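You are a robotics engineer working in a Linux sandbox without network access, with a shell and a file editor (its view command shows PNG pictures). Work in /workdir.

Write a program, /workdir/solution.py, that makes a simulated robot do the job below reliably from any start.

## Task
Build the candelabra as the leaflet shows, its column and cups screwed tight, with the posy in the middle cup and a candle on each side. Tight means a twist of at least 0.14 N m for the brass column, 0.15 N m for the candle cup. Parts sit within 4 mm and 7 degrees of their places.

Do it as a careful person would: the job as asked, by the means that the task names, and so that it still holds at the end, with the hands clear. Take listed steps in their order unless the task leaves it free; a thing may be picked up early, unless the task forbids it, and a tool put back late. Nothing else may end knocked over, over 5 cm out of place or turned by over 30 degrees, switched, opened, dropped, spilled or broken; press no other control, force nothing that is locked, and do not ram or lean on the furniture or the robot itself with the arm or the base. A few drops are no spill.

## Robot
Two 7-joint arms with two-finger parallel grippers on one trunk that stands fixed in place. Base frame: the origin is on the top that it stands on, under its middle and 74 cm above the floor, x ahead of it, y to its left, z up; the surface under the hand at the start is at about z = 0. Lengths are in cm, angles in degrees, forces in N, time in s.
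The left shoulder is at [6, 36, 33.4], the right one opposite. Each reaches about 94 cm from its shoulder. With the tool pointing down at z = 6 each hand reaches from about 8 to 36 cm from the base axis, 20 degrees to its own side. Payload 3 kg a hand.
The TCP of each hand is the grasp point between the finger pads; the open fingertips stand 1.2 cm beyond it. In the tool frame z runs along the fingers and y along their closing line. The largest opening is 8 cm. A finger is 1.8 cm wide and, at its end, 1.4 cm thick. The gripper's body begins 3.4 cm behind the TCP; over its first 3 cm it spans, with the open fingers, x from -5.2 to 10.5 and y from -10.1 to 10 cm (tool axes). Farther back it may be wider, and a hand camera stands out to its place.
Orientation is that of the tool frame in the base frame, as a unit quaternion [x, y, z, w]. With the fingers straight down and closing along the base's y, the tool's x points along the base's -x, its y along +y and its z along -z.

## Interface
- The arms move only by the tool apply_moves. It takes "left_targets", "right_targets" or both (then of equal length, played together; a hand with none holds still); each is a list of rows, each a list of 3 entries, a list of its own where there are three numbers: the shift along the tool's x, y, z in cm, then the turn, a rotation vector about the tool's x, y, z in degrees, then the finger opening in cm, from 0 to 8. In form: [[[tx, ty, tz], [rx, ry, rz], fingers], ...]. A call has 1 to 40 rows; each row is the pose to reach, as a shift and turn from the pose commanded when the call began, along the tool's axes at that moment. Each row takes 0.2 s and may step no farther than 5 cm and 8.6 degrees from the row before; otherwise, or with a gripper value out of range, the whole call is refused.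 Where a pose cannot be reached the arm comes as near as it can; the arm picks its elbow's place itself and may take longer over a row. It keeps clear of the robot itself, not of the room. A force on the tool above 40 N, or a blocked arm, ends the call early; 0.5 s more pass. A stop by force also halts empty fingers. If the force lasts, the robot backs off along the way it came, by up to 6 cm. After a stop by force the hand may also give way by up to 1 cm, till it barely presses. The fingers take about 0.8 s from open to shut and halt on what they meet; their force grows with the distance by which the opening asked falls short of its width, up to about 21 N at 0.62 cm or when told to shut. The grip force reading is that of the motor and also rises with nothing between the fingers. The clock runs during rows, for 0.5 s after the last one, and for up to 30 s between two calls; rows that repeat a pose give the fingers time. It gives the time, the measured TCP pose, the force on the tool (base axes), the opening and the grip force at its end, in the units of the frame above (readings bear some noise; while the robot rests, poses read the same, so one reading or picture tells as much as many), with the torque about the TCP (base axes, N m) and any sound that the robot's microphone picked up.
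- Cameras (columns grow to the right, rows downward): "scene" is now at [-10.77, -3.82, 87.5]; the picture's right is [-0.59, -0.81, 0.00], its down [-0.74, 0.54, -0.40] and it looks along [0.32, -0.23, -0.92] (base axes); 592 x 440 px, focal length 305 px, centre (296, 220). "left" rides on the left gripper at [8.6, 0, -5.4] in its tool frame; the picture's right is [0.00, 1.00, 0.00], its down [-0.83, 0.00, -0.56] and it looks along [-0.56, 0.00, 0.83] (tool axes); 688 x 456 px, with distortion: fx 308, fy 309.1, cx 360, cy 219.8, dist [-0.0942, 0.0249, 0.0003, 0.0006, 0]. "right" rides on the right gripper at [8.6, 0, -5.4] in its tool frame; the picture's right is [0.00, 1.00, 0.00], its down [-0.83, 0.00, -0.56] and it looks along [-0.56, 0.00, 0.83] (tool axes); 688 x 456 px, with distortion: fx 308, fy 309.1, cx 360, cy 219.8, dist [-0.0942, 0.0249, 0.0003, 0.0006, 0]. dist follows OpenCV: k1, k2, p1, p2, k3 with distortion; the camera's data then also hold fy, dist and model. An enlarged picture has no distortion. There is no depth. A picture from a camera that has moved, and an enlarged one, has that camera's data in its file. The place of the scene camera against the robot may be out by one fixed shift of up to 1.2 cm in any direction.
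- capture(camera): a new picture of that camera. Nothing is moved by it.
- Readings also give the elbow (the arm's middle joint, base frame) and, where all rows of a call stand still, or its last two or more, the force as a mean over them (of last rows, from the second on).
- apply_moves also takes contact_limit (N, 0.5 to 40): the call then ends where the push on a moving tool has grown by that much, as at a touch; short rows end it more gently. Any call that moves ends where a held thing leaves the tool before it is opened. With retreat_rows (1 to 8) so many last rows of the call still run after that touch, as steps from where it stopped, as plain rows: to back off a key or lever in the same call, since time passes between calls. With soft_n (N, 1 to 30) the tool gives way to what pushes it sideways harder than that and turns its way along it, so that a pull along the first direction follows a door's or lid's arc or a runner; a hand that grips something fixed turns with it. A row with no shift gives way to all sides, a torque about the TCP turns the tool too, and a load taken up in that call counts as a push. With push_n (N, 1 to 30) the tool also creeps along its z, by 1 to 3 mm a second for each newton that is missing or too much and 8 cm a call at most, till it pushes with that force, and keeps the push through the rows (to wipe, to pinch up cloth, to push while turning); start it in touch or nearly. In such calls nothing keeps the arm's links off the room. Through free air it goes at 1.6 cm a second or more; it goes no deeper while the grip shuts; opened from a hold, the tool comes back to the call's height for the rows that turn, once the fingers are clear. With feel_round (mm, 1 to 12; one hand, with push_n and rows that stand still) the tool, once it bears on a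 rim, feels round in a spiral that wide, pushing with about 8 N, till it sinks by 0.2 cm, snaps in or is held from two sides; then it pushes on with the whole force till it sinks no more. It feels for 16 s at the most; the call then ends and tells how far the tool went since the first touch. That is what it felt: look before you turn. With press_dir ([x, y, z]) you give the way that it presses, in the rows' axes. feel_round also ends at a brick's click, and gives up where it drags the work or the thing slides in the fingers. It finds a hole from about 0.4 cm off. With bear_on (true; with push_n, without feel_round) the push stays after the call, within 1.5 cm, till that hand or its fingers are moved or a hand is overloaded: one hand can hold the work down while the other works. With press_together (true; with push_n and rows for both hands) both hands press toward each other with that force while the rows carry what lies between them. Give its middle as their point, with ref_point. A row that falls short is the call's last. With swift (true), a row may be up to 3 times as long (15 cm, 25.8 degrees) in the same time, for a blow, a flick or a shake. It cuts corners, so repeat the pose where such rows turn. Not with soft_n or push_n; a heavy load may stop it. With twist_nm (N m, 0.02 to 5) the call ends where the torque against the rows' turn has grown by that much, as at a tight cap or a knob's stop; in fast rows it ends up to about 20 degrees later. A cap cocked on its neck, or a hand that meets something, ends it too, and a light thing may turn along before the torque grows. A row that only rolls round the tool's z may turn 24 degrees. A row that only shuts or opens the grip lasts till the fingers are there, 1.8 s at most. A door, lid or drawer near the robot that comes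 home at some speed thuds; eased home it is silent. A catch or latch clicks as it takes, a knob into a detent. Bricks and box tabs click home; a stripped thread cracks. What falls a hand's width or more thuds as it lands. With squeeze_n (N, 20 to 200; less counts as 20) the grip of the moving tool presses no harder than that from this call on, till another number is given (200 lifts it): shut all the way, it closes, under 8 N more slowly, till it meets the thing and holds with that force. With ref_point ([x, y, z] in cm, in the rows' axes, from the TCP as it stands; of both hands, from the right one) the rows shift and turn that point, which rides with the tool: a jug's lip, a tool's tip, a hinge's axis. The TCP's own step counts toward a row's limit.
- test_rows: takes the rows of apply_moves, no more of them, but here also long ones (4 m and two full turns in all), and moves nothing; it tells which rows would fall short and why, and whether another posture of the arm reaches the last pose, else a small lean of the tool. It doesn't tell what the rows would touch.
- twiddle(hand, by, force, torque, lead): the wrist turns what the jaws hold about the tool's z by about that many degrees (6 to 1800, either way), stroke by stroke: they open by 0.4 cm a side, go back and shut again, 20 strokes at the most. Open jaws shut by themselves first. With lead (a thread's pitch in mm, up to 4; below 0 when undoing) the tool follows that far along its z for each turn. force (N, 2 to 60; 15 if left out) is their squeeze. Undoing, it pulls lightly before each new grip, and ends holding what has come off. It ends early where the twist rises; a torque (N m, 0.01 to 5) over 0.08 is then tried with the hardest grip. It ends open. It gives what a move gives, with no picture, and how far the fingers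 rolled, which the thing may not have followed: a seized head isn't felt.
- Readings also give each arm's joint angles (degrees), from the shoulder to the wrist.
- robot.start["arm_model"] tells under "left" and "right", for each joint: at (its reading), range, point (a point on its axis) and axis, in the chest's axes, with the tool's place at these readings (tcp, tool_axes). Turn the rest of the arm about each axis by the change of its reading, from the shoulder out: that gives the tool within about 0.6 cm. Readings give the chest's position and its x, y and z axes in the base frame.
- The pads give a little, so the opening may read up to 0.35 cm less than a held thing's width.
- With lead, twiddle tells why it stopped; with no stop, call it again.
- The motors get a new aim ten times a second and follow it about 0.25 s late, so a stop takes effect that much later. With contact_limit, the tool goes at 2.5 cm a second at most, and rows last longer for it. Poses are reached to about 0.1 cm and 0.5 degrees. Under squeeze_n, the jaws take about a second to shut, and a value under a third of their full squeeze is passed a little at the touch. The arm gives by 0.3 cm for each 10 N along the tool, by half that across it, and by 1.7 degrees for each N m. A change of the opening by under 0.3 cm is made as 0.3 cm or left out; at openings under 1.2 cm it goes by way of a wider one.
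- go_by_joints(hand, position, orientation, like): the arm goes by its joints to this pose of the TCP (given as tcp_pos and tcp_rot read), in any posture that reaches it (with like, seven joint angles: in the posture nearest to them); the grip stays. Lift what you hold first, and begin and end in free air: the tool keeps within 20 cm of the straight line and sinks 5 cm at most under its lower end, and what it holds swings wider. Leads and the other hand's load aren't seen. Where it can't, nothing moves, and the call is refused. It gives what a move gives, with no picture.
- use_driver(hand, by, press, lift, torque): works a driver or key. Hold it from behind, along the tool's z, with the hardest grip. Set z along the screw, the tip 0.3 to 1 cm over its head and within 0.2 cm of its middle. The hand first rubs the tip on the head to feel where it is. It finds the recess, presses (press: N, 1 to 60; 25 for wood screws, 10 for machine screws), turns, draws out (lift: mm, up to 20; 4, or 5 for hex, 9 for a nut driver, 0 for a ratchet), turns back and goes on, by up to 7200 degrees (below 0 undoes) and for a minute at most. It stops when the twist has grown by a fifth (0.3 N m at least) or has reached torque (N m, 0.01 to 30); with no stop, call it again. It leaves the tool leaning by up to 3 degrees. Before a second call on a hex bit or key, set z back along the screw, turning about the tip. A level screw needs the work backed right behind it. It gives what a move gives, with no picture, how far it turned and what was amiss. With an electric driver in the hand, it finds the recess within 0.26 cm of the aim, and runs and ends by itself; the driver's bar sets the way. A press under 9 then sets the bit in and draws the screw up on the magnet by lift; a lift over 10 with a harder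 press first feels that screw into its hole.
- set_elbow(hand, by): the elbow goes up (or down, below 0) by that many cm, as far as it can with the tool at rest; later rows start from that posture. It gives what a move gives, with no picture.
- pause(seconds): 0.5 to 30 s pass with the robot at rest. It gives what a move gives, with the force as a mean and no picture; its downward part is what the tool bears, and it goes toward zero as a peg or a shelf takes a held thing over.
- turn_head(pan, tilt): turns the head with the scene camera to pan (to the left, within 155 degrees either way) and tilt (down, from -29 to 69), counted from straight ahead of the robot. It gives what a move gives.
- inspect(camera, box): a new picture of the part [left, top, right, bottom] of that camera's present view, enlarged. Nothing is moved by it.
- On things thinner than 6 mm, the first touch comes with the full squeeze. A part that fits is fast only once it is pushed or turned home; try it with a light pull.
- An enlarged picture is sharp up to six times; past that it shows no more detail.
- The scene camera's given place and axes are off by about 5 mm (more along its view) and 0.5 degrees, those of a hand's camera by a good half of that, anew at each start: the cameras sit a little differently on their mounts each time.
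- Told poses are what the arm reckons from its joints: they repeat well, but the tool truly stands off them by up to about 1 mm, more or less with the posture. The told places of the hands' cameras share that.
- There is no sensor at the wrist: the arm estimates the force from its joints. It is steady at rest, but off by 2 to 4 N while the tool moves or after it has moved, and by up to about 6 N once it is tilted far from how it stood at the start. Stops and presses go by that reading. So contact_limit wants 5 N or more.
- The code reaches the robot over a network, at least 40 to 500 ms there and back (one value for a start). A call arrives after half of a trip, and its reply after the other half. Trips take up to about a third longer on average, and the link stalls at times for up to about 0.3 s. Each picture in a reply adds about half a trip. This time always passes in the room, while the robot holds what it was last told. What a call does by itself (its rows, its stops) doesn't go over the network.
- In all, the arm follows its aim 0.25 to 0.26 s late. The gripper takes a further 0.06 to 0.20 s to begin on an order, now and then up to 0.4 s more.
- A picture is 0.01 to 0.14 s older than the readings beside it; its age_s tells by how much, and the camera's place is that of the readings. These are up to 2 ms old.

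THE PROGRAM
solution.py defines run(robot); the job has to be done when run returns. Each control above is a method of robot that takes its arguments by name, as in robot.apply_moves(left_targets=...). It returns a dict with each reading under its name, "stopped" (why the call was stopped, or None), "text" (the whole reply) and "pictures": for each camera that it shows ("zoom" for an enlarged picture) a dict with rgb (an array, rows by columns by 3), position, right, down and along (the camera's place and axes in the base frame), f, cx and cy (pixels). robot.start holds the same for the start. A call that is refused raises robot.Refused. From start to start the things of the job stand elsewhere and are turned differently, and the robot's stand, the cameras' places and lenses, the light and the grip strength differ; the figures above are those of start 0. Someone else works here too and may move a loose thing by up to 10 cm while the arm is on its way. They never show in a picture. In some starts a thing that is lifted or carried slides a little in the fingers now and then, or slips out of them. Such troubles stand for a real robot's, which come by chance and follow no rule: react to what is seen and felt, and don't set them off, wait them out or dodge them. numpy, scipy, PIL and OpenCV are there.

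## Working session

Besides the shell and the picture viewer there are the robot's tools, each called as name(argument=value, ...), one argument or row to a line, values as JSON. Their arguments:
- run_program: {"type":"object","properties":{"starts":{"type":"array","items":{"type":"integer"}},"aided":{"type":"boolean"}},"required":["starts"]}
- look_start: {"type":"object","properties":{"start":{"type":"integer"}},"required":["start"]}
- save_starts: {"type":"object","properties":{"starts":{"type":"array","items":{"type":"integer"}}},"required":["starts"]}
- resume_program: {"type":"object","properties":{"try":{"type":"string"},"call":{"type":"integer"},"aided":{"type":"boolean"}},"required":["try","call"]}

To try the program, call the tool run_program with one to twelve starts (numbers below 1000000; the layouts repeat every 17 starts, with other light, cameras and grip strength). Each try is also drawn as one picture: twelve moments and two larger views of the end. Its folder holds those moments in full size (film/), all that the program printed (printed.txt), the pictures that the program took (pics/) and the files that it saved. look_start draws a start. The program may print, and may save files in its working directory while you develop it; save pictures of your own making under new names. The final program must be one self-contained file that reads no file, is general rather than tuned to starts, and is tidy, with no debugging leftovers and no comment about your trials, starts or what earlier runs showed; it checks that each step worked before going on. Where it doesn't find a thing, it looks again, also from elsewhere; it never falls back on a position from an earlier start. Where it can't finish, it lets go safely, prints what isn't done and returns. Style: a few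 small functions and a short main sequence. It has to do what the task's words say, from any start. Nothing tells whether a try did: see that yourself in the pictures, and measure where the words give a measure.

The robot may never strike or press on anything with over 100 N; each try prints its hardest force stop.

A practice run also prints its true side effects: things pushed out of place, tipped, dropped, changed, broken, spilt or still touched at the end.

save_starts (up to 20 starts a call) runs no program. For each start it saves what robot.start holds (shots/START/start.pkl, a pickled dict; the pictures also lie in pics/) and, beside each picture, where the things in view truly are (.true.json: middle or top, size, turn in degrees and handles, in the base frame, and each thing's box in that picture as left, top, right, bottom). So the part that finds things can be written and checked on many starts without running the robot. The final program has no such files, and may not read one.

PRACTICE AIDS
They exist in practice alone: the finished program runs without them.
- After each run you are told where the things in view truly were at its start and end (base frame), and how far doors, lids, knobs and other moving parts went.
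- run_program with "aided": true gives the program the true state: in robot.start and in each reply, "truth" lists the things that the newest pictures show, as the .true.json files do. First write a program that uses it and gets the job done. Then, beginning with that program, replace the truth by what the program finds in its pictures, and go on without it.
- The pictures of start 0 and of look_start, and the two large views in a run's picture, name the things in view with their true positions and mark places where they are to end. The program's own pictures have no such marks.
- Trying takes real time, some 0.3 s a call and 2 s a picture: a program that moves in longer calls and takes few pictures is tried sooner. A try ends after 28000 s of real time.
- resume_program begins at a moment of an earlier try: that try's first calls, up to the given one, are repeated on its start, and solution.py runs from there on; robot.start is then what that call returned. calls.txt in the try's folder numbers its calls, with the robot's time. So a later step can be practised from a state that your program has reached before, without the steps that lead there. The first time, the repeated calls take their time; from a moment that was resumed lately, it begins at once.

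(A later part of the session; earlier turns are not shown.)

```bash
cd /workdir && cat src/e_move.py src/f_plan.py
```

```text
# ---------------------------------------------------------------- the robot

class Rig:
    """The robot with its latest readings."""

    def __init__(self, robot):
        self.robot, self.now = robot, dict(robot.start)
        self.arms = [Arm(self, 'left'), Arm(self, 'right')]

    def call(self, control, **arguments):
        try:
            reply = getattr(self.robot, control)(**arguments)
        except self.robot.Refused as refusal:
            raise Failed(f'{control} was refused: {refusal}')
        self.now.update(reply)
        log_call(control, arguments, reply)  # DEV
        return reply


class Arm:
    """One arm: its readings, its camera and its simple moves. Poses are 4 x 4, in the base frame."""

    def __init__(self, rig, name):
        self.rig, self.name, self.chain = rig, name, Chain(rig.robot.start, name)
        self.side = np.sign(self.chain.shoulder[1])
        self.aim, self.opening = self.measured, 8.0
        self.load = None  # the Thing in the fingers, posed in the tool frame
        self.lens, self.mount, self.cast = rig.robot.start['pictures'][name], MOUNT, (0.0, 0.0)

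    @property
    def other(self):
        return next(arm for arm in self.rig.arms if arm is not self)

    def reading(self, what):
        return np.array(self.rig.now[f'{self.name}_{what}'], float)

    @property
    def measured(self):
        turned = Rotation.from_quat(self.reading('tcp_rot')).as_rotvec(degrees=True)
        return nudge(np.r_[self.reading('tcp_pos'), turned])

    @property
    def pose(self):
        """The aim where the tool has reached it, as that is free of the readings' noise."""
        lag = between(self.aim, self.measured)
        return self.aim if norm(lag[:3]) < 0.15 and norm(lag[3:]) < 0.5 else self.measured

    @property
    def joints(self):
        return self.reading('joint angles') * self.chain.sign

    @property
    def gap(self):
        return float(self.reading('finger_gap'))

    def rows(self, steps):
        return {f'{self.name}_targets': [[list(map(float, x[:3])), list(map(float, x[3:])), self.opening] for x in steps]}

    def play(self, steps, **options):
        """Play rows given as six-number nudges from the present aim; gives the reason of a stop, or None."""
        stop = self.rig.call('apply_moves', **self.rows(steps), **options)['stopped']
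        lag = between(self.measured, self.aim @ nudge(steps[-1]))
        astray = stop or 'push_n' in options or norm(lag[:3]) > 1.0 or norm(lag[3:]) > 4
        self.aim = self.measured if astray else self.aim @ nudge(steps[-1])
        return stop

    def steps_to(self, pose, pace=3.0):
        x = between(self.aim, pose)
        count = min(40, 1 + int(max(norm(x[:3]) / pace, norm(x[3:]) / 8.0)))
        return [x * (i + 1) / count for i in range(count)]

    def line(self, pose, pace=3.0, **options):
        """Go straight to the pose, at pace cm a row."""
        return self.play(self.steps_to(pose, pace), **options)

    def through(self, poses, **options):
        """Go through a dense row of poses."""
        steps = np.array([between(self.aim, pose) for pose in poses])
        moves = np.diff(steps, axis=0, prepend=0)
        stride = max(1, int(1 / max(norm(moves[:, :3]).max() / 3, norm(moves[:, 3:]).max() / 7, 0.05)))
        return self.play(steps[::-stride][::-1], **options)

    def grip(self, opening, **options):
        self.opening = float(opening)
        return self.play([np.zeros(6)], **options)

    def swing(self, q):
        """Go by the joints to the posture q."""
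        pose = self.chain.frames(q)[2]
        stop = self.rig.call('go_by_joints', hand=self.name, position=pose[:3, 3].tolist(),
                             orientation=Rotation.from_matrix(pose[:3, :3]).as_quat().tolist(),
                             like=(q * self.chain.sign).tolist())['stopped']
        self.aim = self.measured if stop else pose
        return stop

    def view(self, data, pose, load):
        """The camera's picture with the tool at the pose; the fingers and the load cover their parts of it."""
        picture = Picture(data, pose @ self.mount, self.cast)
        if load:
            picture.covered = cv2.dilate(picture.paint([carry(pose, piece) for piece in load.pieces]), np.ones((15, 15)))
        picture.paint([carry(pose, piece) for piece in finger_pieces(self.gap)], picture.covered)
        return picture

    def picture(self, points=None, past_load=True):
        """A picture of the hand camera, enlarged round the points if there are any."""
        if points is None:
            data = self.rig.call('capture', camera=self.name)['pictures'][self.name]
        else:
            box = frame_for(Picture(self.lens, self.pose @ self.mount), points)
            data = self.rig.call('inspect', camera=self.name, box=box)['pictures']['zoom']
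        return self.view(data, self.pose, past_load and self.load)

    def calibrate(self):
        """Find the camera's true mount and its colour cast from the open, grey fingers."""
        pads = [carry(self.pose, piece) for piece in finger_pieces(self.gap)[::2]]
        pictures = [self.picture()] + [self.picture(np.vstack([pad + 0.5, pad - 0.5])) for pad in pads]
        for picture in pictures:
            picture.covered[:] = 0
        self.mount, quality = true_mount(pictures, self.gap)
        trace(self.name, 'mount', between(MOUNT, self.mount).round(2), round(quality, 2))
        grey = np.vstack([np.linspace((0.9, s * 5.25, -0.8), (0.9, s * 5.9, -3), 20) for s in (-1, 1)])
        self.cast = [np.median(lookup(tint, pictures[0].project(grey))) for tint in (pictures[0].red, pictures[0].yellow)]


def frame_for(view, points):
    """The box, of the picture's own proportions, that holds the points with a margin."""
    u = view.project(np.asarray(points, float)).clip(0, view.size)
    share = np.clip((1.12 * np.ptp(u, axis=0) / view.size).max(), 1 / 6, 1)
    size = np.round(share * view.size)
    corner = np.round((u.min(0) + u.max(0) - size) / 2).clip(0, view.size - size)
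    return [int(v) for v in np.r_[corner, corner + size]]


# ---------------------------------------------------------------- planning

MAST = np.array([(-0.4, 0, z, 2.2) for z in range(11, 80, 2)] + [(-6, 0, 88, 11)])
MAST_FOOT = lathe([(5.2, 0), (5.2, 3.5), (4.4, 3.6), (4.4, 5.5), (2.8, 5.6), (2.8, 8.7)]) + [
    block(18.6, 4.5, 2)[0] + (-1.8, 0, 8.7)]


def base_balls(arm):
    """Balls that fill the arm's base, with the berth that the robot keeps from it."""
    return np.array([(0, 0, 3, 9.8), (0, 0, 7, 9.8), (0, 0, 11.5, 9.8), (-8, -3, 2, 7.5), (-8, 3, 2, 7.5),
                     (0, 0, 19, 7.0), (0, 0, 26, 7.2), (0, 0, 33.4, 9.0)]) + np.r_[arm.chain.shoulder[:2], 0, 0]


def arm_balls(arm, q):
    """Balls that fill the arm and its hand in the posture q."""
    hand = hand_balls(arm.gap)
    shoulder = carry(shift(*arm.chain.shoulder) @ turn('z', q[0]), np.array([(0, -6.5, 0), (0, 6.5, 0)]))
    return np.vstack([np.column_stack([arm.chain.balls(q), Chain.RADII + 1]), base_balls(arm),
                      np.column_stack([shoulder, [8.0, 8.0]]),
                      np.column_stack([carry(arm.chain.frames(q)[2], hand[:, :3]), hand[:, 3]])])


def rest_posture(arm, spot):
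    """A high posture in which the arm, with its wide shoulder, is out of the way of work at the spot."""
    away = spot[:2] - arm.chain.shoulder[:2]
    swung = 90 if norm(away) > 34 else (arm.side * bearing(away) + 20) % 180 - 20
    return np.array([arm.side * min(swung, 140), -38, 0, 135, 0, 92, -45.0])


def gap_to(balls, middles, radii):
    """The gap between each of the balls (middles, radii) and the nearest of the given ones."""
    square = (middles ** 2).sum(-1)[..., None] - 2 * middles @ balls[:, :3].T + (balls[:, :3] ** 2).sum(1)
    return (np.sqrt(np.maximum(square, 0)) - balls[:, 3]).min(-1) - radii


def least(costs, groups, count):
    """The indices of the so many least costs in each group."""
    order = np.lexsort([costs, groups])
    return order[np.arange(len(order)) - np.searchsorted(groups[order], groups[order]) < count]


@dataclass(eq=False)
class Plan:
    cost: float
    option: int
    poses: np.ndarray
    joints: np.ndarray
    opening: float
    steadying: tuple = None  # the cup that the other hand is to hold, and that hand's plan


class Space:
    """What one arm has to keep clear of. Ease is clearance in units of the least that each piece needs.

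    Without an opening, the hand is taken as it is now, with its load.
    """

    def __init__(self, arm, obstacles, opening=None, margin=0.0, other=None):
        self.arm, self.chain = arm, arm.chain
        self.tree = cKDTree(obstacles, balanced_tree=False, compact_nodes=True)
        self.opening = arm.gap if opening is None else opening
        self.balls = hand_balls(self.opening)
        self.need = np.interp(-self.balls[:, 2], [1, 3, 6, 15], [0.12, 0.3, 0.45, 1.0]) + margin
        if opening is None and arm.load:
            load = thinned(arm.load.cloud, 1.2)
            self.balls = np.vstack([self.balls, np.column_stack([load, np.full(len(load), 0.3)])])
            self.need = np.r_[self.need, np.full(len(load), 0.2 + margin)]
        self.robot = np.vstack([MAST, arm_balls(arm.other, arm.other.joints if other is None else other)])
        self.base, self.margin = base_balls(arm) - (0, 0, 0, 0.9), margin

    def room(self, middles, radii):
        nearest = self.tree.query(middles, eps=0.02, distance_upper_bound=12)[0]
        return np.minimum(nearest, middles[..., 2]) - radii

    def hand_ease(self, poses):
        middles, radii = carry(poses, self.balls[:, :3]), self.balls[:, 3]
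        body = gap_to(np.vstack([self.robot, self.base]), middles, radii) / (1.0 + self.margin)
        return np.minimum(self.room(middles, radii) / self.need, body).min(-1)

    def link_ease(self, q):
        middles, radii = self.chain.balls(q), Chain.RADII
        own = gap_to(self.base, middles[..., 5:, :], radii[5:]).min(-1)
        others = np.minimum(self.room(middles[..., 4:, :], radii[4:]).min(-1),
                            gap_to(self.robot, middles, radii).min(-1))
        return np.minimum(own / 1.0, others / (1.3 + self.margin))

    def ease(self, q):
        return np.minimum(self.hand_ease(self.chain.frames(q)[2]), self.link_ease(q))

    def strain(self, q):
        """How awkward postures are: near their limits, stretched, with the wrist turned over or the elbow low."""
        near = (np.array([1, 1, 1, 1, 1, 1, 0.7]) * 6 / (self.chain.slack(q) + 2)).sum(1)
        elbow = self.chain.balls(q)[:, 2:4, 2].mean(1)
        return near + 2 * ramp(-q[:, 3], -55, -30) + 2 * ramp(-q[:, 5], -5, 20) + 2 * ramp(-elbow, -58, -20)

    def plans(self, options, costs=0.0, groups=None):
        """For each group of options the best that can be done. An option is a row of tool poses joined by straight
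        moves, the tightest one first. Gives {group: Plan}."""
        groups = np.zeros(len(options), int) if groups is None else groups
        ease = self.hand_ease(options[:, 0])
        ease[ease >= 1] = self.hand_ease(options[ease >= 1]).min(1)
        costs = costs + 2.5 / np.clip(ease, 0.5, 8)
        clear = np.flatnonzero(ease >= 1)
        index, q = self.chain.solve(options[clear, 0], 8.0)
        if not len(q):
            return {}
        index = clear[index]
        cost = costs[index] + self.strain(q) + 0.001 * abs(q - self.arm.joints).sum(1)
        cost += 3.0 / np.clip(self.link_ease(q), 0.05, 5)
        best = least(cost, index, 4)
        best = best[least(cost[best], groups[index[best]], max(16, 200 // (groups.max() + 1)))]
        index, cost, path, good = index[best], cost[best], [q[best]], np.ones(len(best), bool)
        for step in range(1, options.shape[1]):
            q, miss = self.chain.follow(path[-1], options[index, step])
            good &= (miss < 0.1) & (abs(q - path[-1]).max(1) < 60)
            cost += 0.7 * self.strain(q) / (options.shape[1] - 1)
            path.append(q)
        path = np.stack(path, 1)
        good &= self.link_ease(path).min(1) >= 1
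        return {groups[index[k]]: Plan(cost[k], index[k], options[index[k]], path[k], self.opening)
                for k in np.argsort(-cost) if good[k]}

    def exits(self, q):
        """Rows of postures that lead from q into the open: upward, or back along the fingers and then upward."""
        def moved(q, by):
            for _ in range(3):
                q = self.chain.follow(q[None], (shift(*by / 3) @ self.chain.frames(q)[2])[None])[0][0]
            return q

        backs = [moved(q, -back * self.chain.frames(q)[2][:3, 2]) for back in (5, 11)]
        return [[q]] + [[q, moved(q, by * UP)] for by in (8, 16, 26)] + [[q, b, moved(b, 14 * UP)] for b in backs]

    def route(self, start, goal):
        """Postures from start to goal between which the joints can go straight."""
        ends = np.minimum(self.ease(np.array([start, goal])) - 0.03, 1.0)

        def clear(way):
            legs = [np.linspace(a, b, 2 + int(abs(b - a).max() / 3)) for a, b in zip(way, way[1:])]
            q = np.vstack(legs)
            tool = self.chain.frames(q)[2][:, :3, 3]
            need = np.minimum(ends[0] + norm(tool - tool[0]) / 15, ends[1] + norm(tool - tool[-1]) / 15).clip(None, 1)
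            return (self.ease(q[::4]) >= need[::4]).all() and (self.ease(q) >= need).all()

        starts, goals = self.exits(start), self.exits(goal)
        pairs = sorted(itertools.product(range(len(starts)), repeat=2), key=sum)
        for i, j in pairs:
            if clear(starts[i] + goals[j][::-1]):
                return starts[i] + goals[j][::-1]
        for attempt in range(600):
            i, j = pairs[RANDOM.integers(len(pairs))]
            via = (starts[i][-1] + goals[j][-1]) / 2 + RANDOM.normal(0, 12 + attempt / 12, 7)
            way = starts[i] + [via.clip(self.chain.low + 4, self.chain.high - 4)] + goals[j][::-1]
            if clear(way):
                return way
        raise Failed('no clear way for the arm')

    def hop(self, goal):
        """Go straight by the joints, in pieces short enough for the arm to keep to the posture asked."""
        start = self.arm.joints
        count = math.ceil((abs(goal - start) / [45, 35, 45, 45, 50, 50, 85]).max())
        for q in np.linspace(start, goal, count + 1)[1:]:
            try:
                stop = self.arm.swing(q)
            except Failed as why:
                trace('refused', self.arm.name, self.arm.joints.round(), q.round(), self.arm.other.joints.round(), why)
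                stop = self.arm.through(self.chain.frames(np.linspace(self.arm.joints, q, 40))[2][1:])
            if stop:
                raise Failed(f'stopped on the way: {stop}')

    def go(self, goal):
        """Bring the arm to the posture along a clear route."""
        for q in self.route(self.arm.joints, goal)[1:]:
            self.hop(q)
```

```bash
cd /workdir && cat src/g_look.py src/h_find.py src/i_scene.py
```

```text
# ---------------------------------------------------------------- finding things

def lattice(*axes):
    return np.stack(np.meshgrid(*axes, indexing='ij'), -1).reshape(-1, len(axes))


HEADINGS = np.arange(0, 360, 15.0)
FIXTURES = np.vstack([filled(MAST_FOOT), lattice([68.0], np.arange(-90, 90, 2), np.arange(20, 90, 2)),
                      lattice(np.arange(-30, 70, 2), [-88.0, 88.0], np.arange(0, 90, 2))])
UNSEEN = np.vstack([lattice(np.arange(-20, 70, 2), np.arange(-90, 90, 2), [28.0]), FIXTURES])
LOOKOUTS = [(56, 18, 20), (33, 4, 0), (14, 15, 0), (37, 36, 0), (18, 60, 0)]  # x, y, tilt toward the robot


def hide_robot(picture, rig, arm):
    """Mark the pixels in which the arms and the mast may show."""
    own = np.column_stack([arm.chain.balls(arm.joints), Chain.RADII])
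    balls = np.vstack([MAST, own, arm_balls(arm.other, arm.other.joints)[:10]]
                      + [base_balls(a) - (0, 0, 0, 1.5) for a in rig.arms])
    rows, columns = picture.covered.shape
    rays = unit(picture.ray(lattice(np.arange(0, rows, 4), np.arange(0, columns, 4))[:, ::-1] + 1.5))
    middles = balls[:, :3] - picture.pose[:3, 3]
    along = rays @ middles.T
    hit = ((along > balls[:, 3]) & ((middles ** 2).sum(1) - along ** 2 < balls[:, 3] ** 2)).any(1)
    picture.paint([piece for piece in MAST_FOOT if picture.depth(piece).min() > 1], picture.covered)
    picture.covered |= np.kron(hit.reshape(-(-rows // 4), -1), np.ones((4, 4), np.uint8))[:rows, :columns]


def rest(arm, obstacles, spot=np.zeros(2)):
    q = rest_posture(arm, spot)
    if abs(q - arm.joints).max() > 22:
        Space(arm, obstacles, margin=1.5).go(q)


def overview(rig, height):
    """Pictures straight down on the whole work top from both hands."""
    pictures = []
    for arm in rig.arms:
        rest(arm.other, UNSEEN)
        for x, y, tilt in LOOKOUTS:
            space = Space(arm, UNSEEN, margin=1.0)
            poses = shift(x, arm.side * y, height) @ turn('y', tilt) @ tool_down(HEADINGS, 30) @ shift(*-MOUNT[:3, 3])
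            plans = space.plans(poses[:, None], 1.5 * abs(np.sin(np.radians(HEADINGS))))
            if plans:
                space.go(plans[0].joints[0])
                pictures.append(arm.picture())
                hide_robot(pictures[-1], rig, arm)
    dump_survey(pictures)  # DEV
    return pictures


CELL = 0.4
FINE = (np.arange(-6, 54, CELL), np.arange(-76, 76, CELL), np.arange(CELL / 2, 13, CELL))
COARSE = (np.arange(-4, 70.0), np.arange(-86, 87.0), np.arange(0.5, 28))


def looks_through(pictures, maps, grid):
    """For each picture: its map at every cell of the grid, and whether it shows the cell."""
    cells = lattice(*grid).astype(np.float32).reshape(len(grid[0]), -1, 3)
    for picture, image in zip(pictures, maps):
        u = np.stack([picture.project(slab) for slab in cells]).astype(np.float32)
        size = [len(axis) for axis in grid]
        yield sample(image, u).reshape(*size, -1), picture.shows(u).reshape(size)


def colour_hulls(pictures):
    """For each colour: how far the pictures agree that a cell of the fine grid has it."""
    colours = ['brass', 'wax', 'tape', 'wood', 'flower']
    maps = (np.dstack([picture.likeness(colour) for colour in colours]) for picture in pictures)
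    total, count = 0, 0.01
    for values, shown in looks_through(pictures, maps, FINE):
        total, count = total + values * shown[..., None], count + shown.astype(np.float32)
    return {colour: (total[..., k] / np.maximum(count, 1.3)) ** 2 for k, colour in enumerate(colours)}


def cell_of(points):
    index = np.round((points - [axis[0] for axis in FINE]) / CELL).astype(int)
    return tuple(np.moveaxis(index.clip(0, [len(axis) - 1 for axis in FINE]), -1, 0))


def guesses(shape, rest, hulls, count):
    """The poses of one kind of rest that best match the hull of the shape's colour: (score, pose)."""
    random, hull, pose = np.random.default_rng(0), hulls[shape.colour], shape.rested(*rest)
    body = carry(pose, shape.cloud)
    box = random.uniform(body.min(0) - 1.2, body.max(0) + 1.2, (8000, 3))
    beside = cKDTree(body[:, :2]).query(box[:, :2])[0] > 0.45
    shell = box[beside & (cKDTree(body).query(box)[0] < 1.1) & (box[:, 2] > rest[1] + 0.2)]
    heart = body[np.argmin(norm(body - body.mean(0)))]
    strong = np.argwhere(hull[:, :, cell_of(heart)[2]] > 0.3)
    spots = np.column_stack([FINE[0][strong[:, 0]], FINE[1][strong[:, 1]], np.zeros(len(strong))])
    spots = thinned(spots, 0.8 if len(spots) > 4000 else CELL / 2)
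    upright = rest[0] % 180 == 0
    yaws = [0.0] if upright and shape.round else np.arange(0, 180 if upright else 360, 10 if shape.round else 4)
    turned = turn('z', yaws) @ shift(-heart[0], -heart[1])

    def mean(volume, points):
        points = random.permutation(points)[:100]
        return np.array([volume[cell_of(spots[:, None] + carry(T, points))].mean(1) for T in turned])

    score = mean(hull, body) - mean(hull, shell)
    if shape is POSY:
        score *= 1 + 0.7 * mean(hulls['tape'], carry(pose, shape.body))
    found = []
    while len(found) < count and score.size and score.max() > 0.25:
        i, k = np.unravel_index(np.argmax(score), score.shape)
        found.append((score[i, k], shift(*spots[k]) @ turned[i] @ pose))
        score[:, norm(spots - spots[k]) < max(2, np.ptp(body[:, 0]) / 3)] = 0
    return found


def colour_share(thing, pictures):
    """The share of the thing's outline that has its colour. Of the posy, some of the tape has to show."""
    points, values = carry(thing.pose, thing.shape.body[::7]), [[0.0]]
    colour, weight = ('tape', 2.5) if thing.shape is POSY else (thing.shape.colour, 1.0)
    for picture in pictures:
        u, blooms = picture.project(points), picture.paint([carry(thing.pose, piece) for piece in thing.shape.blooms])
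        values.append(lookup(picture.likeness(colour), u)[picture.shows(u) & (lookup(blooms, u) == 0)])
    return min(weight * np.concatenate(values).mean(), 1.0)


def unlikely(thing, rest, known):
    """A forfeit for a rest that doesn't agree with what lies under the thing, or that is rare."""
    under = [other.shape.height for other in known if other.shape in STANDS
             and (abs(carry(inv(other.pose), thing.middle[None])) < other.shape.cloud.max(0))[0, :2].all()]
    agrees = 0 < rest[1] <= under[0] + 0.85 if under else rest[1] == 0
    return 0.2 * (not agrees) + 0.08 * (rest[0] == 180) + 0.2 * (thing.shape is DISH and rest[1] == 0.8)


def candidates(shape, count, hulls, pictures, known):
    """Things of the shape that may be there, fitted to the pictures: (merit, thing)."""
    rough = [(score - unlikely(Thing(shape, pose), rest, known), pose)
             for rest in shape.rests for score, pose in guesses(shape, rest, hulls, count + 3)]
    for score, pose in sorted(rough, key=lambda guess: -guess[0])[:3 + 3 * count]:
        pose, quality = refine(shape, pose, pictures, [0.3, 0.3, 0.05, 0, 0, 3], reach=0.9)
        yield 0.7 * quality * colour_share(Thing(shape, pose), pictures) + 0.6 * score, Thing(shape, pose)


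def find(wanted, hulls, pictures, known):
    """The wanted shapes, as far as they are seen clear of the known things."""
    fitted = [fit for shape in dict.fromkeys(wanted)
              for fit in candidates(shape, wanted.count(shape), hulls, pictures, known)]
    found, wanted = [], list(wanted)
    for merit, thing in sorted(fitted, key=lambda fit: -fit[0]):
        thing.merit = merit  # DEV
        ALL.append(thing)  # DEV
        rivals = [other.cloud for other in known + found if other.shape.colour == thing.shape.colour]
        shared = rivals and np.mean(cKDTree(np.vstack(rivals)).query(thing.cloud[::5])[0] < 0.5) > 0.2
        if merit > (0.42 if thing.shape is POSY else 0.55) and thing.shape in wanted and not shared:
            found.append(thing)
            wanted.remove(thing.shape)
            hulls[thing.shape.colour][cell_of(thing.cloud)] = 0
    return found


def unexplained(picture, things):
    """The pixels that show neither the work top, the floor behind the robot, nor one of the things."""
    plain = picture.likeness('table')
    for thing in things:
        inside = cv2.dilate(picture.paint(thing.pieces), np.ones((7, 7))) > 0
        own = 1.0 if thing.shape is POSY else 1 - picture.likeness('flower')
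        plain = np.maximum(plain, inside * own)
    behind = picture.on_level(lattice(*map(np.arange, plain.shape))[:, ::-1], 0)[:, 0] < -4
    return cv2.medianBlur(((plain < 0.4) & ~behind.reshape(plain.shape)).astype(np.uint8), 5).astype(np.float32)


def clutter_in(pictures, things):
    """Points of whatever else stands on the top: the cells that no picture sees through."""
    free, views = False, 0
    for values, shown in looks_through(pictures, (unexplained(picture, things) for picture in pictures), COARSE):
        free, views = free | shown & (values[..., 0] < 0.5), views + shown
    cells = lattice(*COARSE)
    apart = cKDTree(np.vstack([thing.cloud for thing in things])).query(cells, distance_upper_bound=2)[0] > 1.2
    apart &= (norm(cells[:, :2] - [2, 0]) > 8) & (norm(abs(cells[:, :2]) - [6, 36]) > 13)
    solid = ~free & apart.reshape(free.shape) & (COARSE[2] < ceiling(~free[..., 0] & (views[..., 0] > 0))[..., None])
    solid[..., 0] &= ndimage.binary_opening(solid[..., 0] & (views[..., 0] > 0), np.ones((2, 2)))
    for level in range(1, solid.shape[2]):
        below = solid[..., level - 1]
        solid[..., level] &= (views[..., level] > 2) | below | ndimage.binary_dilation(below) & (views[..., level] > 0)
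    lumps = ndimage.label(solid)[0]
    solid &= np.bincount(lumps.ravel())[lumps] > 8
    solid = np.maximum.accumulate(solid[..., ::-1], axis=2)[..., ::-1]
    return cells[(solid & ~ndimage.binary_erosion(solid)).ravel()]


def ceiling(footprints):
    """How high things can be: only the wide leaflets are tall, and they lean back from their front edges."""
    wide = ndimage.binary_opening(footprints, np.ones((15, 15)))
    front = ndimage.minimum_filter1d(np.where(wide.any(0), wide.argmax(0), 99), 7)
    behind = np.arange(len(wide))[:, None] - front
    return np.where(behind < -6, 19, 2 * behind + 1.5)


ALL = []  # DEV


# ---------------------------------------------------------------- the work top

LEVELS = {FOOT: 0.0, COLUMN: BOSS_Z, BRANCH: BOSS_Z + COLUMN.height - PEG}
LEVELS[SEAT_TOP], LEVELS[DISH] = LEVELS[BRANCH], LEVELS[BRANCH] + SEAT_Z
LEVELS[CUP] = LEVELS[DISH] + 0.25
LEVELS[CANDLE] = LEVELS[POSY] = LEVELS[CUP] + CUP_FLOOR
LEFT, MIDDLE, RIGHT = -ARM_X, 0.0, ARM_X
STEPS = [(FOOT, MIDDLE), (COLUMN, MIDDLE), (BRANCH, MIDDLE), (DISH, MIDDLE), (DISH, LEFT), (DISH, RIGHT),
         (CUP, LEFT), (CUP, RIGHT), (CUP, MIDDLE), (POSY, MIDDLE), (CANDLE, LEFT), (CANDLE, RIGHT)]


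@dataclass(eq=False)
class Scene:
    """What is known of the top. site: the candelabra's place, with x along the branch; built: its steps so far."""
    rig: Rig
    clutter: np.ndarray = None
    stands: list = ()
    loose: list = ()
    built: list = ()
    site: np.ndarray = None
    held: 'Move' = None  # the move whose thing is in a hand
    misses: tuple = ()  # the arms and grips with which a move has failed

    def place(self, step):
        return Thing(step[0], self.site @ shift(step[1], 0, LEVELS[step[0]]))

    @property
    def due(self):
        return [step for step in STEPS if step not in self.built]

    @property
    def things(self):
        return [*self.stands, *self.loose, *map(self.place, self.built)]

    def obstacles(self, without=None):
        return np.vstack([FIXTURES, self.clutter] + [thing.cloud for thing in self.things if thing is not without])


def find_site(scene, hulls, pictures):
    """Find anew where the foot stands and how the branch is turned."""
    foot, quality = refine(FOOT, scene.site, pictures, [0.3, 0.3, 0, 0, 0, 0], reach=0.9)
    if quality < 0.35:
        foot = next(iter(find([FOOT], hulls, pictures, scene.stands)), Thing(FOOT, foot)).pose
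    scene.site = shift(*foot[:2, 3]) @ turn('z', bearing(scene.site[:, 0]))
    if (BRANCH, MIDDLE) in scene.built:
        sites = scene.site @ turn('z', np.arange(-90, 90, 2))
        scene.site = max(sites, key=lambda site: colour_share(Thing(BRANCH, site @ shift(z=LEVELS[BRANCH])), pictures))


def survey(scene, height=50):
    """Look over the whole top and note where everything is."""
    pictures = overview(scene.rig, height)
    hulls = colour_hulls(pictures)
    scene.stands, scene.loose = find(STANDS, hulls, pictures, []), []
    if scene.built:
        find_site(scene, hulls, pictures)
    wanted = [shape for shape, _ in scene.due]
    for shape in dict.fromkeys(KIT):
        scene.loose += find([shape] * wanted.count(shape), hulls, pictures, scene.things)
    scene.clutter = clutter_in(pictures, scene.things)
    trace('survey', scene.rig.now['t'], [(t.shape.name, *t.middle.round(1).tolist(), round(t.tilt)) for t in scene.loose])
```

```bash
cd /workdir && cat src/j_grips.py
```

```text
# ---------------------------------------------------------------- choosing grips, ways and the site

@dataclass(eq=False)
class Grip:
    pads: np.ndarray  # the tool's pose in the part's frame, were it not drawn back
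    back: float
    width: float
    cost: float = 0.0
    fits: bool = False  # whether the part can be put in its place with it

    @property
    def pose(self):
        return self.pads @ shift(z=-self.back)


def grips(z, width, leans, back=0.0, cost=0.0, fits=False, spin=0):
    """Grips across the part's axis at the height z, with the fingers leaning either way from that axis."""
    return [Grip(shift(z=z) @ tool_down(spin, lean), back, width, cost + back + abs(lean) / 90, fits)
            for lean in sorted({*leans, *np.negative(leans)})]


GRIPS = {
    FOOT: grips(3.25, 3.0, [0, 10], fits=True),
    COLUMN: grips(6.0, 2.6, [0], fits=True) + grips(5.9, 2.6, [20, 60, 75, 90, 110], 0.2)
    + grips(5.9, 2.6, [42, 52], 0.5) + grips(2.8, 2.6, [65, 90, 120], 0.4, 1.0),
    BRANCH: grips(4.3, 1.8, [0, 15], fits=True) + grips(5.95, 2.4, [0, 20, 50, 65, 80, 95], 0.5, 0.5, True, 90)
    + grips(2.5, 2.5, [60, 75, 90, 105, 120], 0.2, 1.0, spin=90),
    DISH: grips(1.0, 5.2, [0, 15], fits=True) + grips(0.9, 5.2, [0, 25, 35, 45], 0.55, 0.3, True)
    + grips(0.6, 5.2, [135, 145], 0.6),
    CUP: grips(2.5, 2.9, [0], fits=True) + grips(2.3, 2.9, [15, 70, 90, 110], 0.2)
    + grips(2.3, 2.9, [30, 42, 52], 0.55) + grips(1.9, 2.9, [135, 160], 0.5),
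    CANDLE: grips(9.6, 2.1, [0, 20, 40], fits=True) + grips(7.5, 2.1, [60, 75, 90, 110], 0.4, 0.3, True),
    POSY: grips(3.9, 2.1, [62, 75, 85, 95], 0.4, fits=True) + grips(3.5, 2.1, [52, 115], 0.55, 1.0),
}
STEADYING = grips(2.4, 2.9, [45, 60, 75, 90], 0.3)  # round an outer cup
ROLLS = {COLUMN: 45, DISH: 30, CUP: 45}  # how far a part is turned either way over its place
HOVER, RISE, SPARE = 6.0, 4.0, 1.2


def keys_for(scene, grips):
    return list(itertools.product(scene.rig.arms, grips))


def spun(thing):
    """The poses in which the thing looks as it does now."""
    return thing.pose @ turn('z', HEADINGS if thing.shape.round else [0, 180])


def round_grips(tools, rise):
    """The poses that go with each grip: itself, half drawn back, drawn back and raised."""
    return [tools, tools @ shift(z=-HOVER / 2), tools @ shift(z=-HOVER), shift(z=rise) @ tools]


def ways(keys, poses, obstacles, rise, roll=0, other=None):
    """How a part can be taken from one of the poses or left there: {(arm, grip): Plan} for the keys that work.

    roll: how far the part has to turn either way. other: the other arm's posture, if it is not at rest.
    """
    found = {}
    for arm, width in dict.fromkeys((arm, grip.width) for arm, grip in keys):
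        some = [grip for user, grip in keys if user is arm and grip.width == width]
        parts, held = np.tile(poses, (len(some), 1, 1)), np.repeat([grip.pose for grip in some], len(poses), 0)
        path = round_grips(parts @ held, rise)
        path += [parts @ turn('z', share * roll) @ held for share in (0.5, 1, 0.5, 0, -0.5, -1) if roll]
        posture = rest_posture(arm.other, poses[0, :3, 3]) if other is None else other
        plans = Space(arm, obstacles, width + SPARE, other=posture).plans(
            np.stack(path, 1), 4 * abs(path[0][:, 2, 1]), np.arange(len(parts)) // len(poses))
        found.update({(arm, some[group]): plan for group, plan in plans.items()})
    return found


def tight_ways(scene, thing, arm, rise, skew):
    """Fingertip grips, varied at random toward the most room. They meet the thing askew by up to so many degrees."""
    some, back = GRIPS[thing.shape], 0.65
    space = Space(arm, scene.obstacles(), max(grip.width for grip in some) + 0.7 + skew / 13, margin=-0.06,
                  other=rest_posture(arm.other, thing.middle))
    which, u = np.repeat(np.arange(len(some)), 100), RANDOM.uniform(-1, 1, (100 * len(some), 4))
    for spread in (0.4, 0.25, 0.15, 0.08, 0.04):
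        spin = 200 * u[:, 0] if thing.shape.round else 180 * (u[:, 0] > 0)
        pads = np.array([grip.pads for grip in some])[which] @ turn('y', 12 * u[:, 1]) @ shift(0.25 * u[:, 2])
        tools = thing.pose @ turn('z', spin) @ pads
        tools[:, :3, :3] = (turn('z', skew * u[:, 3]) @ tools)[:, :3, :3]
        options = np.stack(round_grips(tools @ shift(z=-back), rise), 1)
        ease = space.hand_ease(options[:, 0])
        ease[ease > 0] = space.hand_ease(options[ease > 0]).min(1)
        best = least(-ease, which, 5)
        groups, which, u = which[best], np.repeat(which[best], 8), np.repeat(u[best], 8, 0)
        u = (u + RANDOM.normal(0, spread, u.shape) * [0.15, 1, 1, 1] * (np.arange(len(u)) % 8 > 0)[:, None]).clip(-1, 1)
    return {(arm, Grip(pads[best[plan.option]], back, some[group].width)): plan
            for group, plan in space.plans(options[best], 0.0, groups).items()}


def ways_out(scene, thing):
    """The ways to take a loose thing; the plain ones if there are any."""
    rise = 2.8 if thing.shape in (BRANCH, CANDLE) and thing.tilt < 30 and thing.pose[2, 3] > 0.4 else 0.7
    found = ways(keys_for(scene, GRIPS[thing.shape]), spun(thing), scene.obstacles(), rise)
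    for skew in (0, 15, 30) if 45 < thing.tilt < 135 else (0,):
        found = found or {key: plan for arm in scene.rig.arms
                          for key, plan in tight_ways(scene, thing, arm, rise, skew).items()}
    return found


def ways_in(scene, step, obstacles):
    """The ways to put a part in its place. For the middle cup, the other hand has to steady the branch."""
    shape, place = step[0], scene.place(step)
    keys = keys_for(scene, [grip for grip in GRIPS[shape] if grip.fits])
    poses = spun(place)
    if step != (CUP, MIDDLE):
        return ways(keys, poses, obstacles, RISE, ROLLS.get(shape, 0))
    found, spins = {}, turn('z', np.r_[-45:46:15, 135:226:15])
    for cup in (scene.place((CUP, LEFT)), scene.place((CUP, RIGHT))):
        for (helper, _), hold in ways(keys_for(scene, STEADYING), cup.pose @ spins, obstacles, 0.5).items():
            mine = [key for key in keys if key[0] is helper.other]
            for key, plan in ways(mine, poses, obstacles, RISE, ROLLS[CUP], other=hold.joints[0]).items():
                plan.cost, plan.steadying = plan.cost + hold.cost, (cup, hold)
                found[key] = min(plan, found.get(key, plan), key=lambda p: p.cost)
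    return found


def open_spots(obstacles, count):
    """Spots on the bare top with the most room round them."""
    spots = lattice(np.arange(10, 44, 1.5), np.arange(-66, 66, 1.5))
    low = cKDTree(obstacles[:, :2]).query(spots)[0]
    tall = cKDTree(obstacles[obstacles[:, 2] > 5, :2]).query(spots)[0]
    score = np.minimum(low, 8) + 0.5 * np.minimum(tall, norm(abs(spots) - [6, 36]) - 10).clip(None, 14)
    score -= 0.03 * norm(spots - [26, 0])
    for _ in range(count):
        spot = spots[np.argmax(score)]
        score[norm(spots - spot) < 8] = -np.inf
        yield spot


def stations(shape, obstacles, upright):
    """Places where the shape can be put down for a new grip, each as the poses that lead to the same rest."""
    tree = cKDTree(obstacles[:, :2])
    for spot in open_spots(obstacles, 6):
        if upright:
            slants = [turn('y', slant) for slant in ((0, 12, -12) if shape is CUP else (0,))]
            options = [np.vstack([shift(*spot) @ turn('z', HEADINGS) @ slant @ shape.rested(0) for slant in slants])]
        else:
            laid = [Thing(shape, shift(*spot) @ turn('z', way) @ shape.rested(shape.lying)) for way in range(0, 360, 45)]
            options = map(spun, laid)
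        for poses in options:
            if tree.query(carry(poses[0], shape.cloud[::3])[:, :2])[0].min() > 1.0:
                yield shift(z=0.3) @ poses


@dataclass(eq=False)
class Move:
    cost: float
    thing: Thing
    arm: Arm
    grip: Grip
    take: Plan
    leave: Plan
    step: tuple = None  # none if the thing is only put down for a new grip


def moves(thing, here, there, step=None):
    """The moves between two places, given the ways at each."""
    return [Move(plan.cost + there[key].cost + key[1].cost, thing, *key, plan, there[key], step)
            for key, plan in here.items() if key in there]


def cheapest(options):
    return min(options, key=lambda option: option.cost)


def regrip(scene, thing, here, there):
    """A move to a station from which the thing can go to its place, or else to one with more ways than it has."""
    shape, obstacles, found, roomy = thing.shape, scene.obstacles(thing), [], []
    for upright in [True] * (shape in (COLUMN, CUP, DISH)) + [False] * (shape is not FOOT):
        for poses in stations(shape, obstacles, upright):
            first = moves(thing, here, ways(list(here), poses, obstacles, 2.0))
            onward = ways(keys_for(scene, GRIPS[shape]), shift(z=-0.3) @ poses, obstacles, 1.0) if first else {}
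            if moves(thing, onward, there):
                found.append(cheapest(first))
                found[-1].cost += cheapest(moves(thing, onward, there)).cost
            elif first and not upright:
                roomy.append(cheapest(first))
                roomy[-1].cost -= 0.3 * len(onward)
            if len(found) > 2 or len(roomy) > 12:
                break
        if found:
            return found
    return roomy


def next_move(scene):
    """The best move toward the next step; the candles may go before the posy."""
    held = scene.held
    for step in scene.due[:2 if scene.due[0][0] is POSY else 1]:
        things = [thing for thing in ([held.thing] if held else scene.loose) if thing.shape is step[0]]
        there = ways_in(scene, step, scene.obstacles(things[0] if len(things) == 1 else None))
        heres = {thing: {(held.arm, held.grip): held.take} if held else ways_out(scene, thing)
                 for thing in things if there}
        options = [move for thing, here in heres.items() for move in moves(thing, here, there, step)]
        for thing, here in heres.items():
            options = options or (regrip(scene, thing, here, there) if here else [])
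        if options:
            return min(options, key=lambda move: move.cost + 2 * scene.misses.count((move.arm, move.grip)))
    name = scene.due[0][0].name
    raise Failed(f'no way to bring a {name} to its place' if things else f'no {name} is seen')


def promising_sites(scene, foot):
    """Places and headings for the candelabra, the roomiest first; the foot is best left where it stands."""
    obstacles = scene.obstacles(foot)
    spots = lattice(np.arange(10, 44, 1.5), np.arange(-48, 48, 1.5))
    bare = (cKDTree(obstacles[:, :2]).query(spots)[0] > 6.2) & (norm(spots - foot.middle[:2]) > 3)
    spots = np.vstack([foot.middle[:2], spots[bare]])
    sites = np.array([shift(*spot) @ turn('z', HEADINGS[:12]) for spot in spots]).reshape(-1, 4, 4)
    studs = carry(sites, np.array([(x, 0, 0) for x in (MIDDLE, LEFT, RIGHT)]))[..., :2]
    tall = np.minimum(cKDTree(np.vstack([obstacles[obstacles[:, 2] > 16, :2], [(1.5, 0)]])).query(studs)[0],
                      norm(abs(studs) - [6, 36]) - 16)
    score = tall.min(1).clip(None, 13) + 0.15 * tall.clip(None, 22).sum(1) + 3 * (np.arange(len(sites)) < 12)
    for thing in scene.loose:
        if thing.shape not in (FOOT, COLUMN, BRANCH):
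            score += 0.3 * norm(studs - thing.middle[:2]).min(1).clip(None, 15)
    for _ in range(12):
        best = np.argmax(score)
        yield sites[best]
        score -= 2 * (norm(studs - studs[best]).max(1) < 6)
        score[best] = -np.inf


def rehearse(scene):
    """How many steps can be planned from the scene on; none if a cup can't be screwed on."""
    for count, step in enumerate(STEPS):
        if step[0] is CUP and not ways_in(scene, step, replace(scene, loose=[], built=STEPS[:count]).obstacles()):
            return 0
    while scene.due:
        try:
            move = next_move(scene)
        except Failed as why:
            trace('   rehearsal:', why)
            break
        scene.loose = [thing for thing in scene.loose if thing is not move.thing]
        scene.built = [*scene.built, move.step or next(step for step in scene.due if step[0] is move.thing.shape)]
    return len(scene.built)


def choose_site(scene):
    """Settle where the candelabra is built: at the first site where all steps can be planned."""
    foot = next((thing for thing in scene.loose if thing.shape is FOOT), None)
    if foot is None:
        raise Failed('no foot is seen')
    tried = []
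    for site in promising_sites(scene, foot):
        stays = norm(site[:2, 3] - foot.middle[:2]) < 0.1
        loose = [thing for thing in scene.loose if not (stays and thing is foot)]
        trial = replace(scene, site=site, loose=loose, built=STEPS[:int(stays)])
        tried.append((rehearse(replace(trial)), -len(tried), trial))
        trace('site', site[:2, 3].round(1), round(bearing(site[:, 0])), 'stays' * int(stays), tried[-1][0])
        if tried[-1][0] == len(STEPS) or sum(count > 0 for count, *_ in tried) > 2:
            break
    best = max(tried)[2]
    scene.site, scene.loose, scene.built = best.site, best.loose, best.built
```

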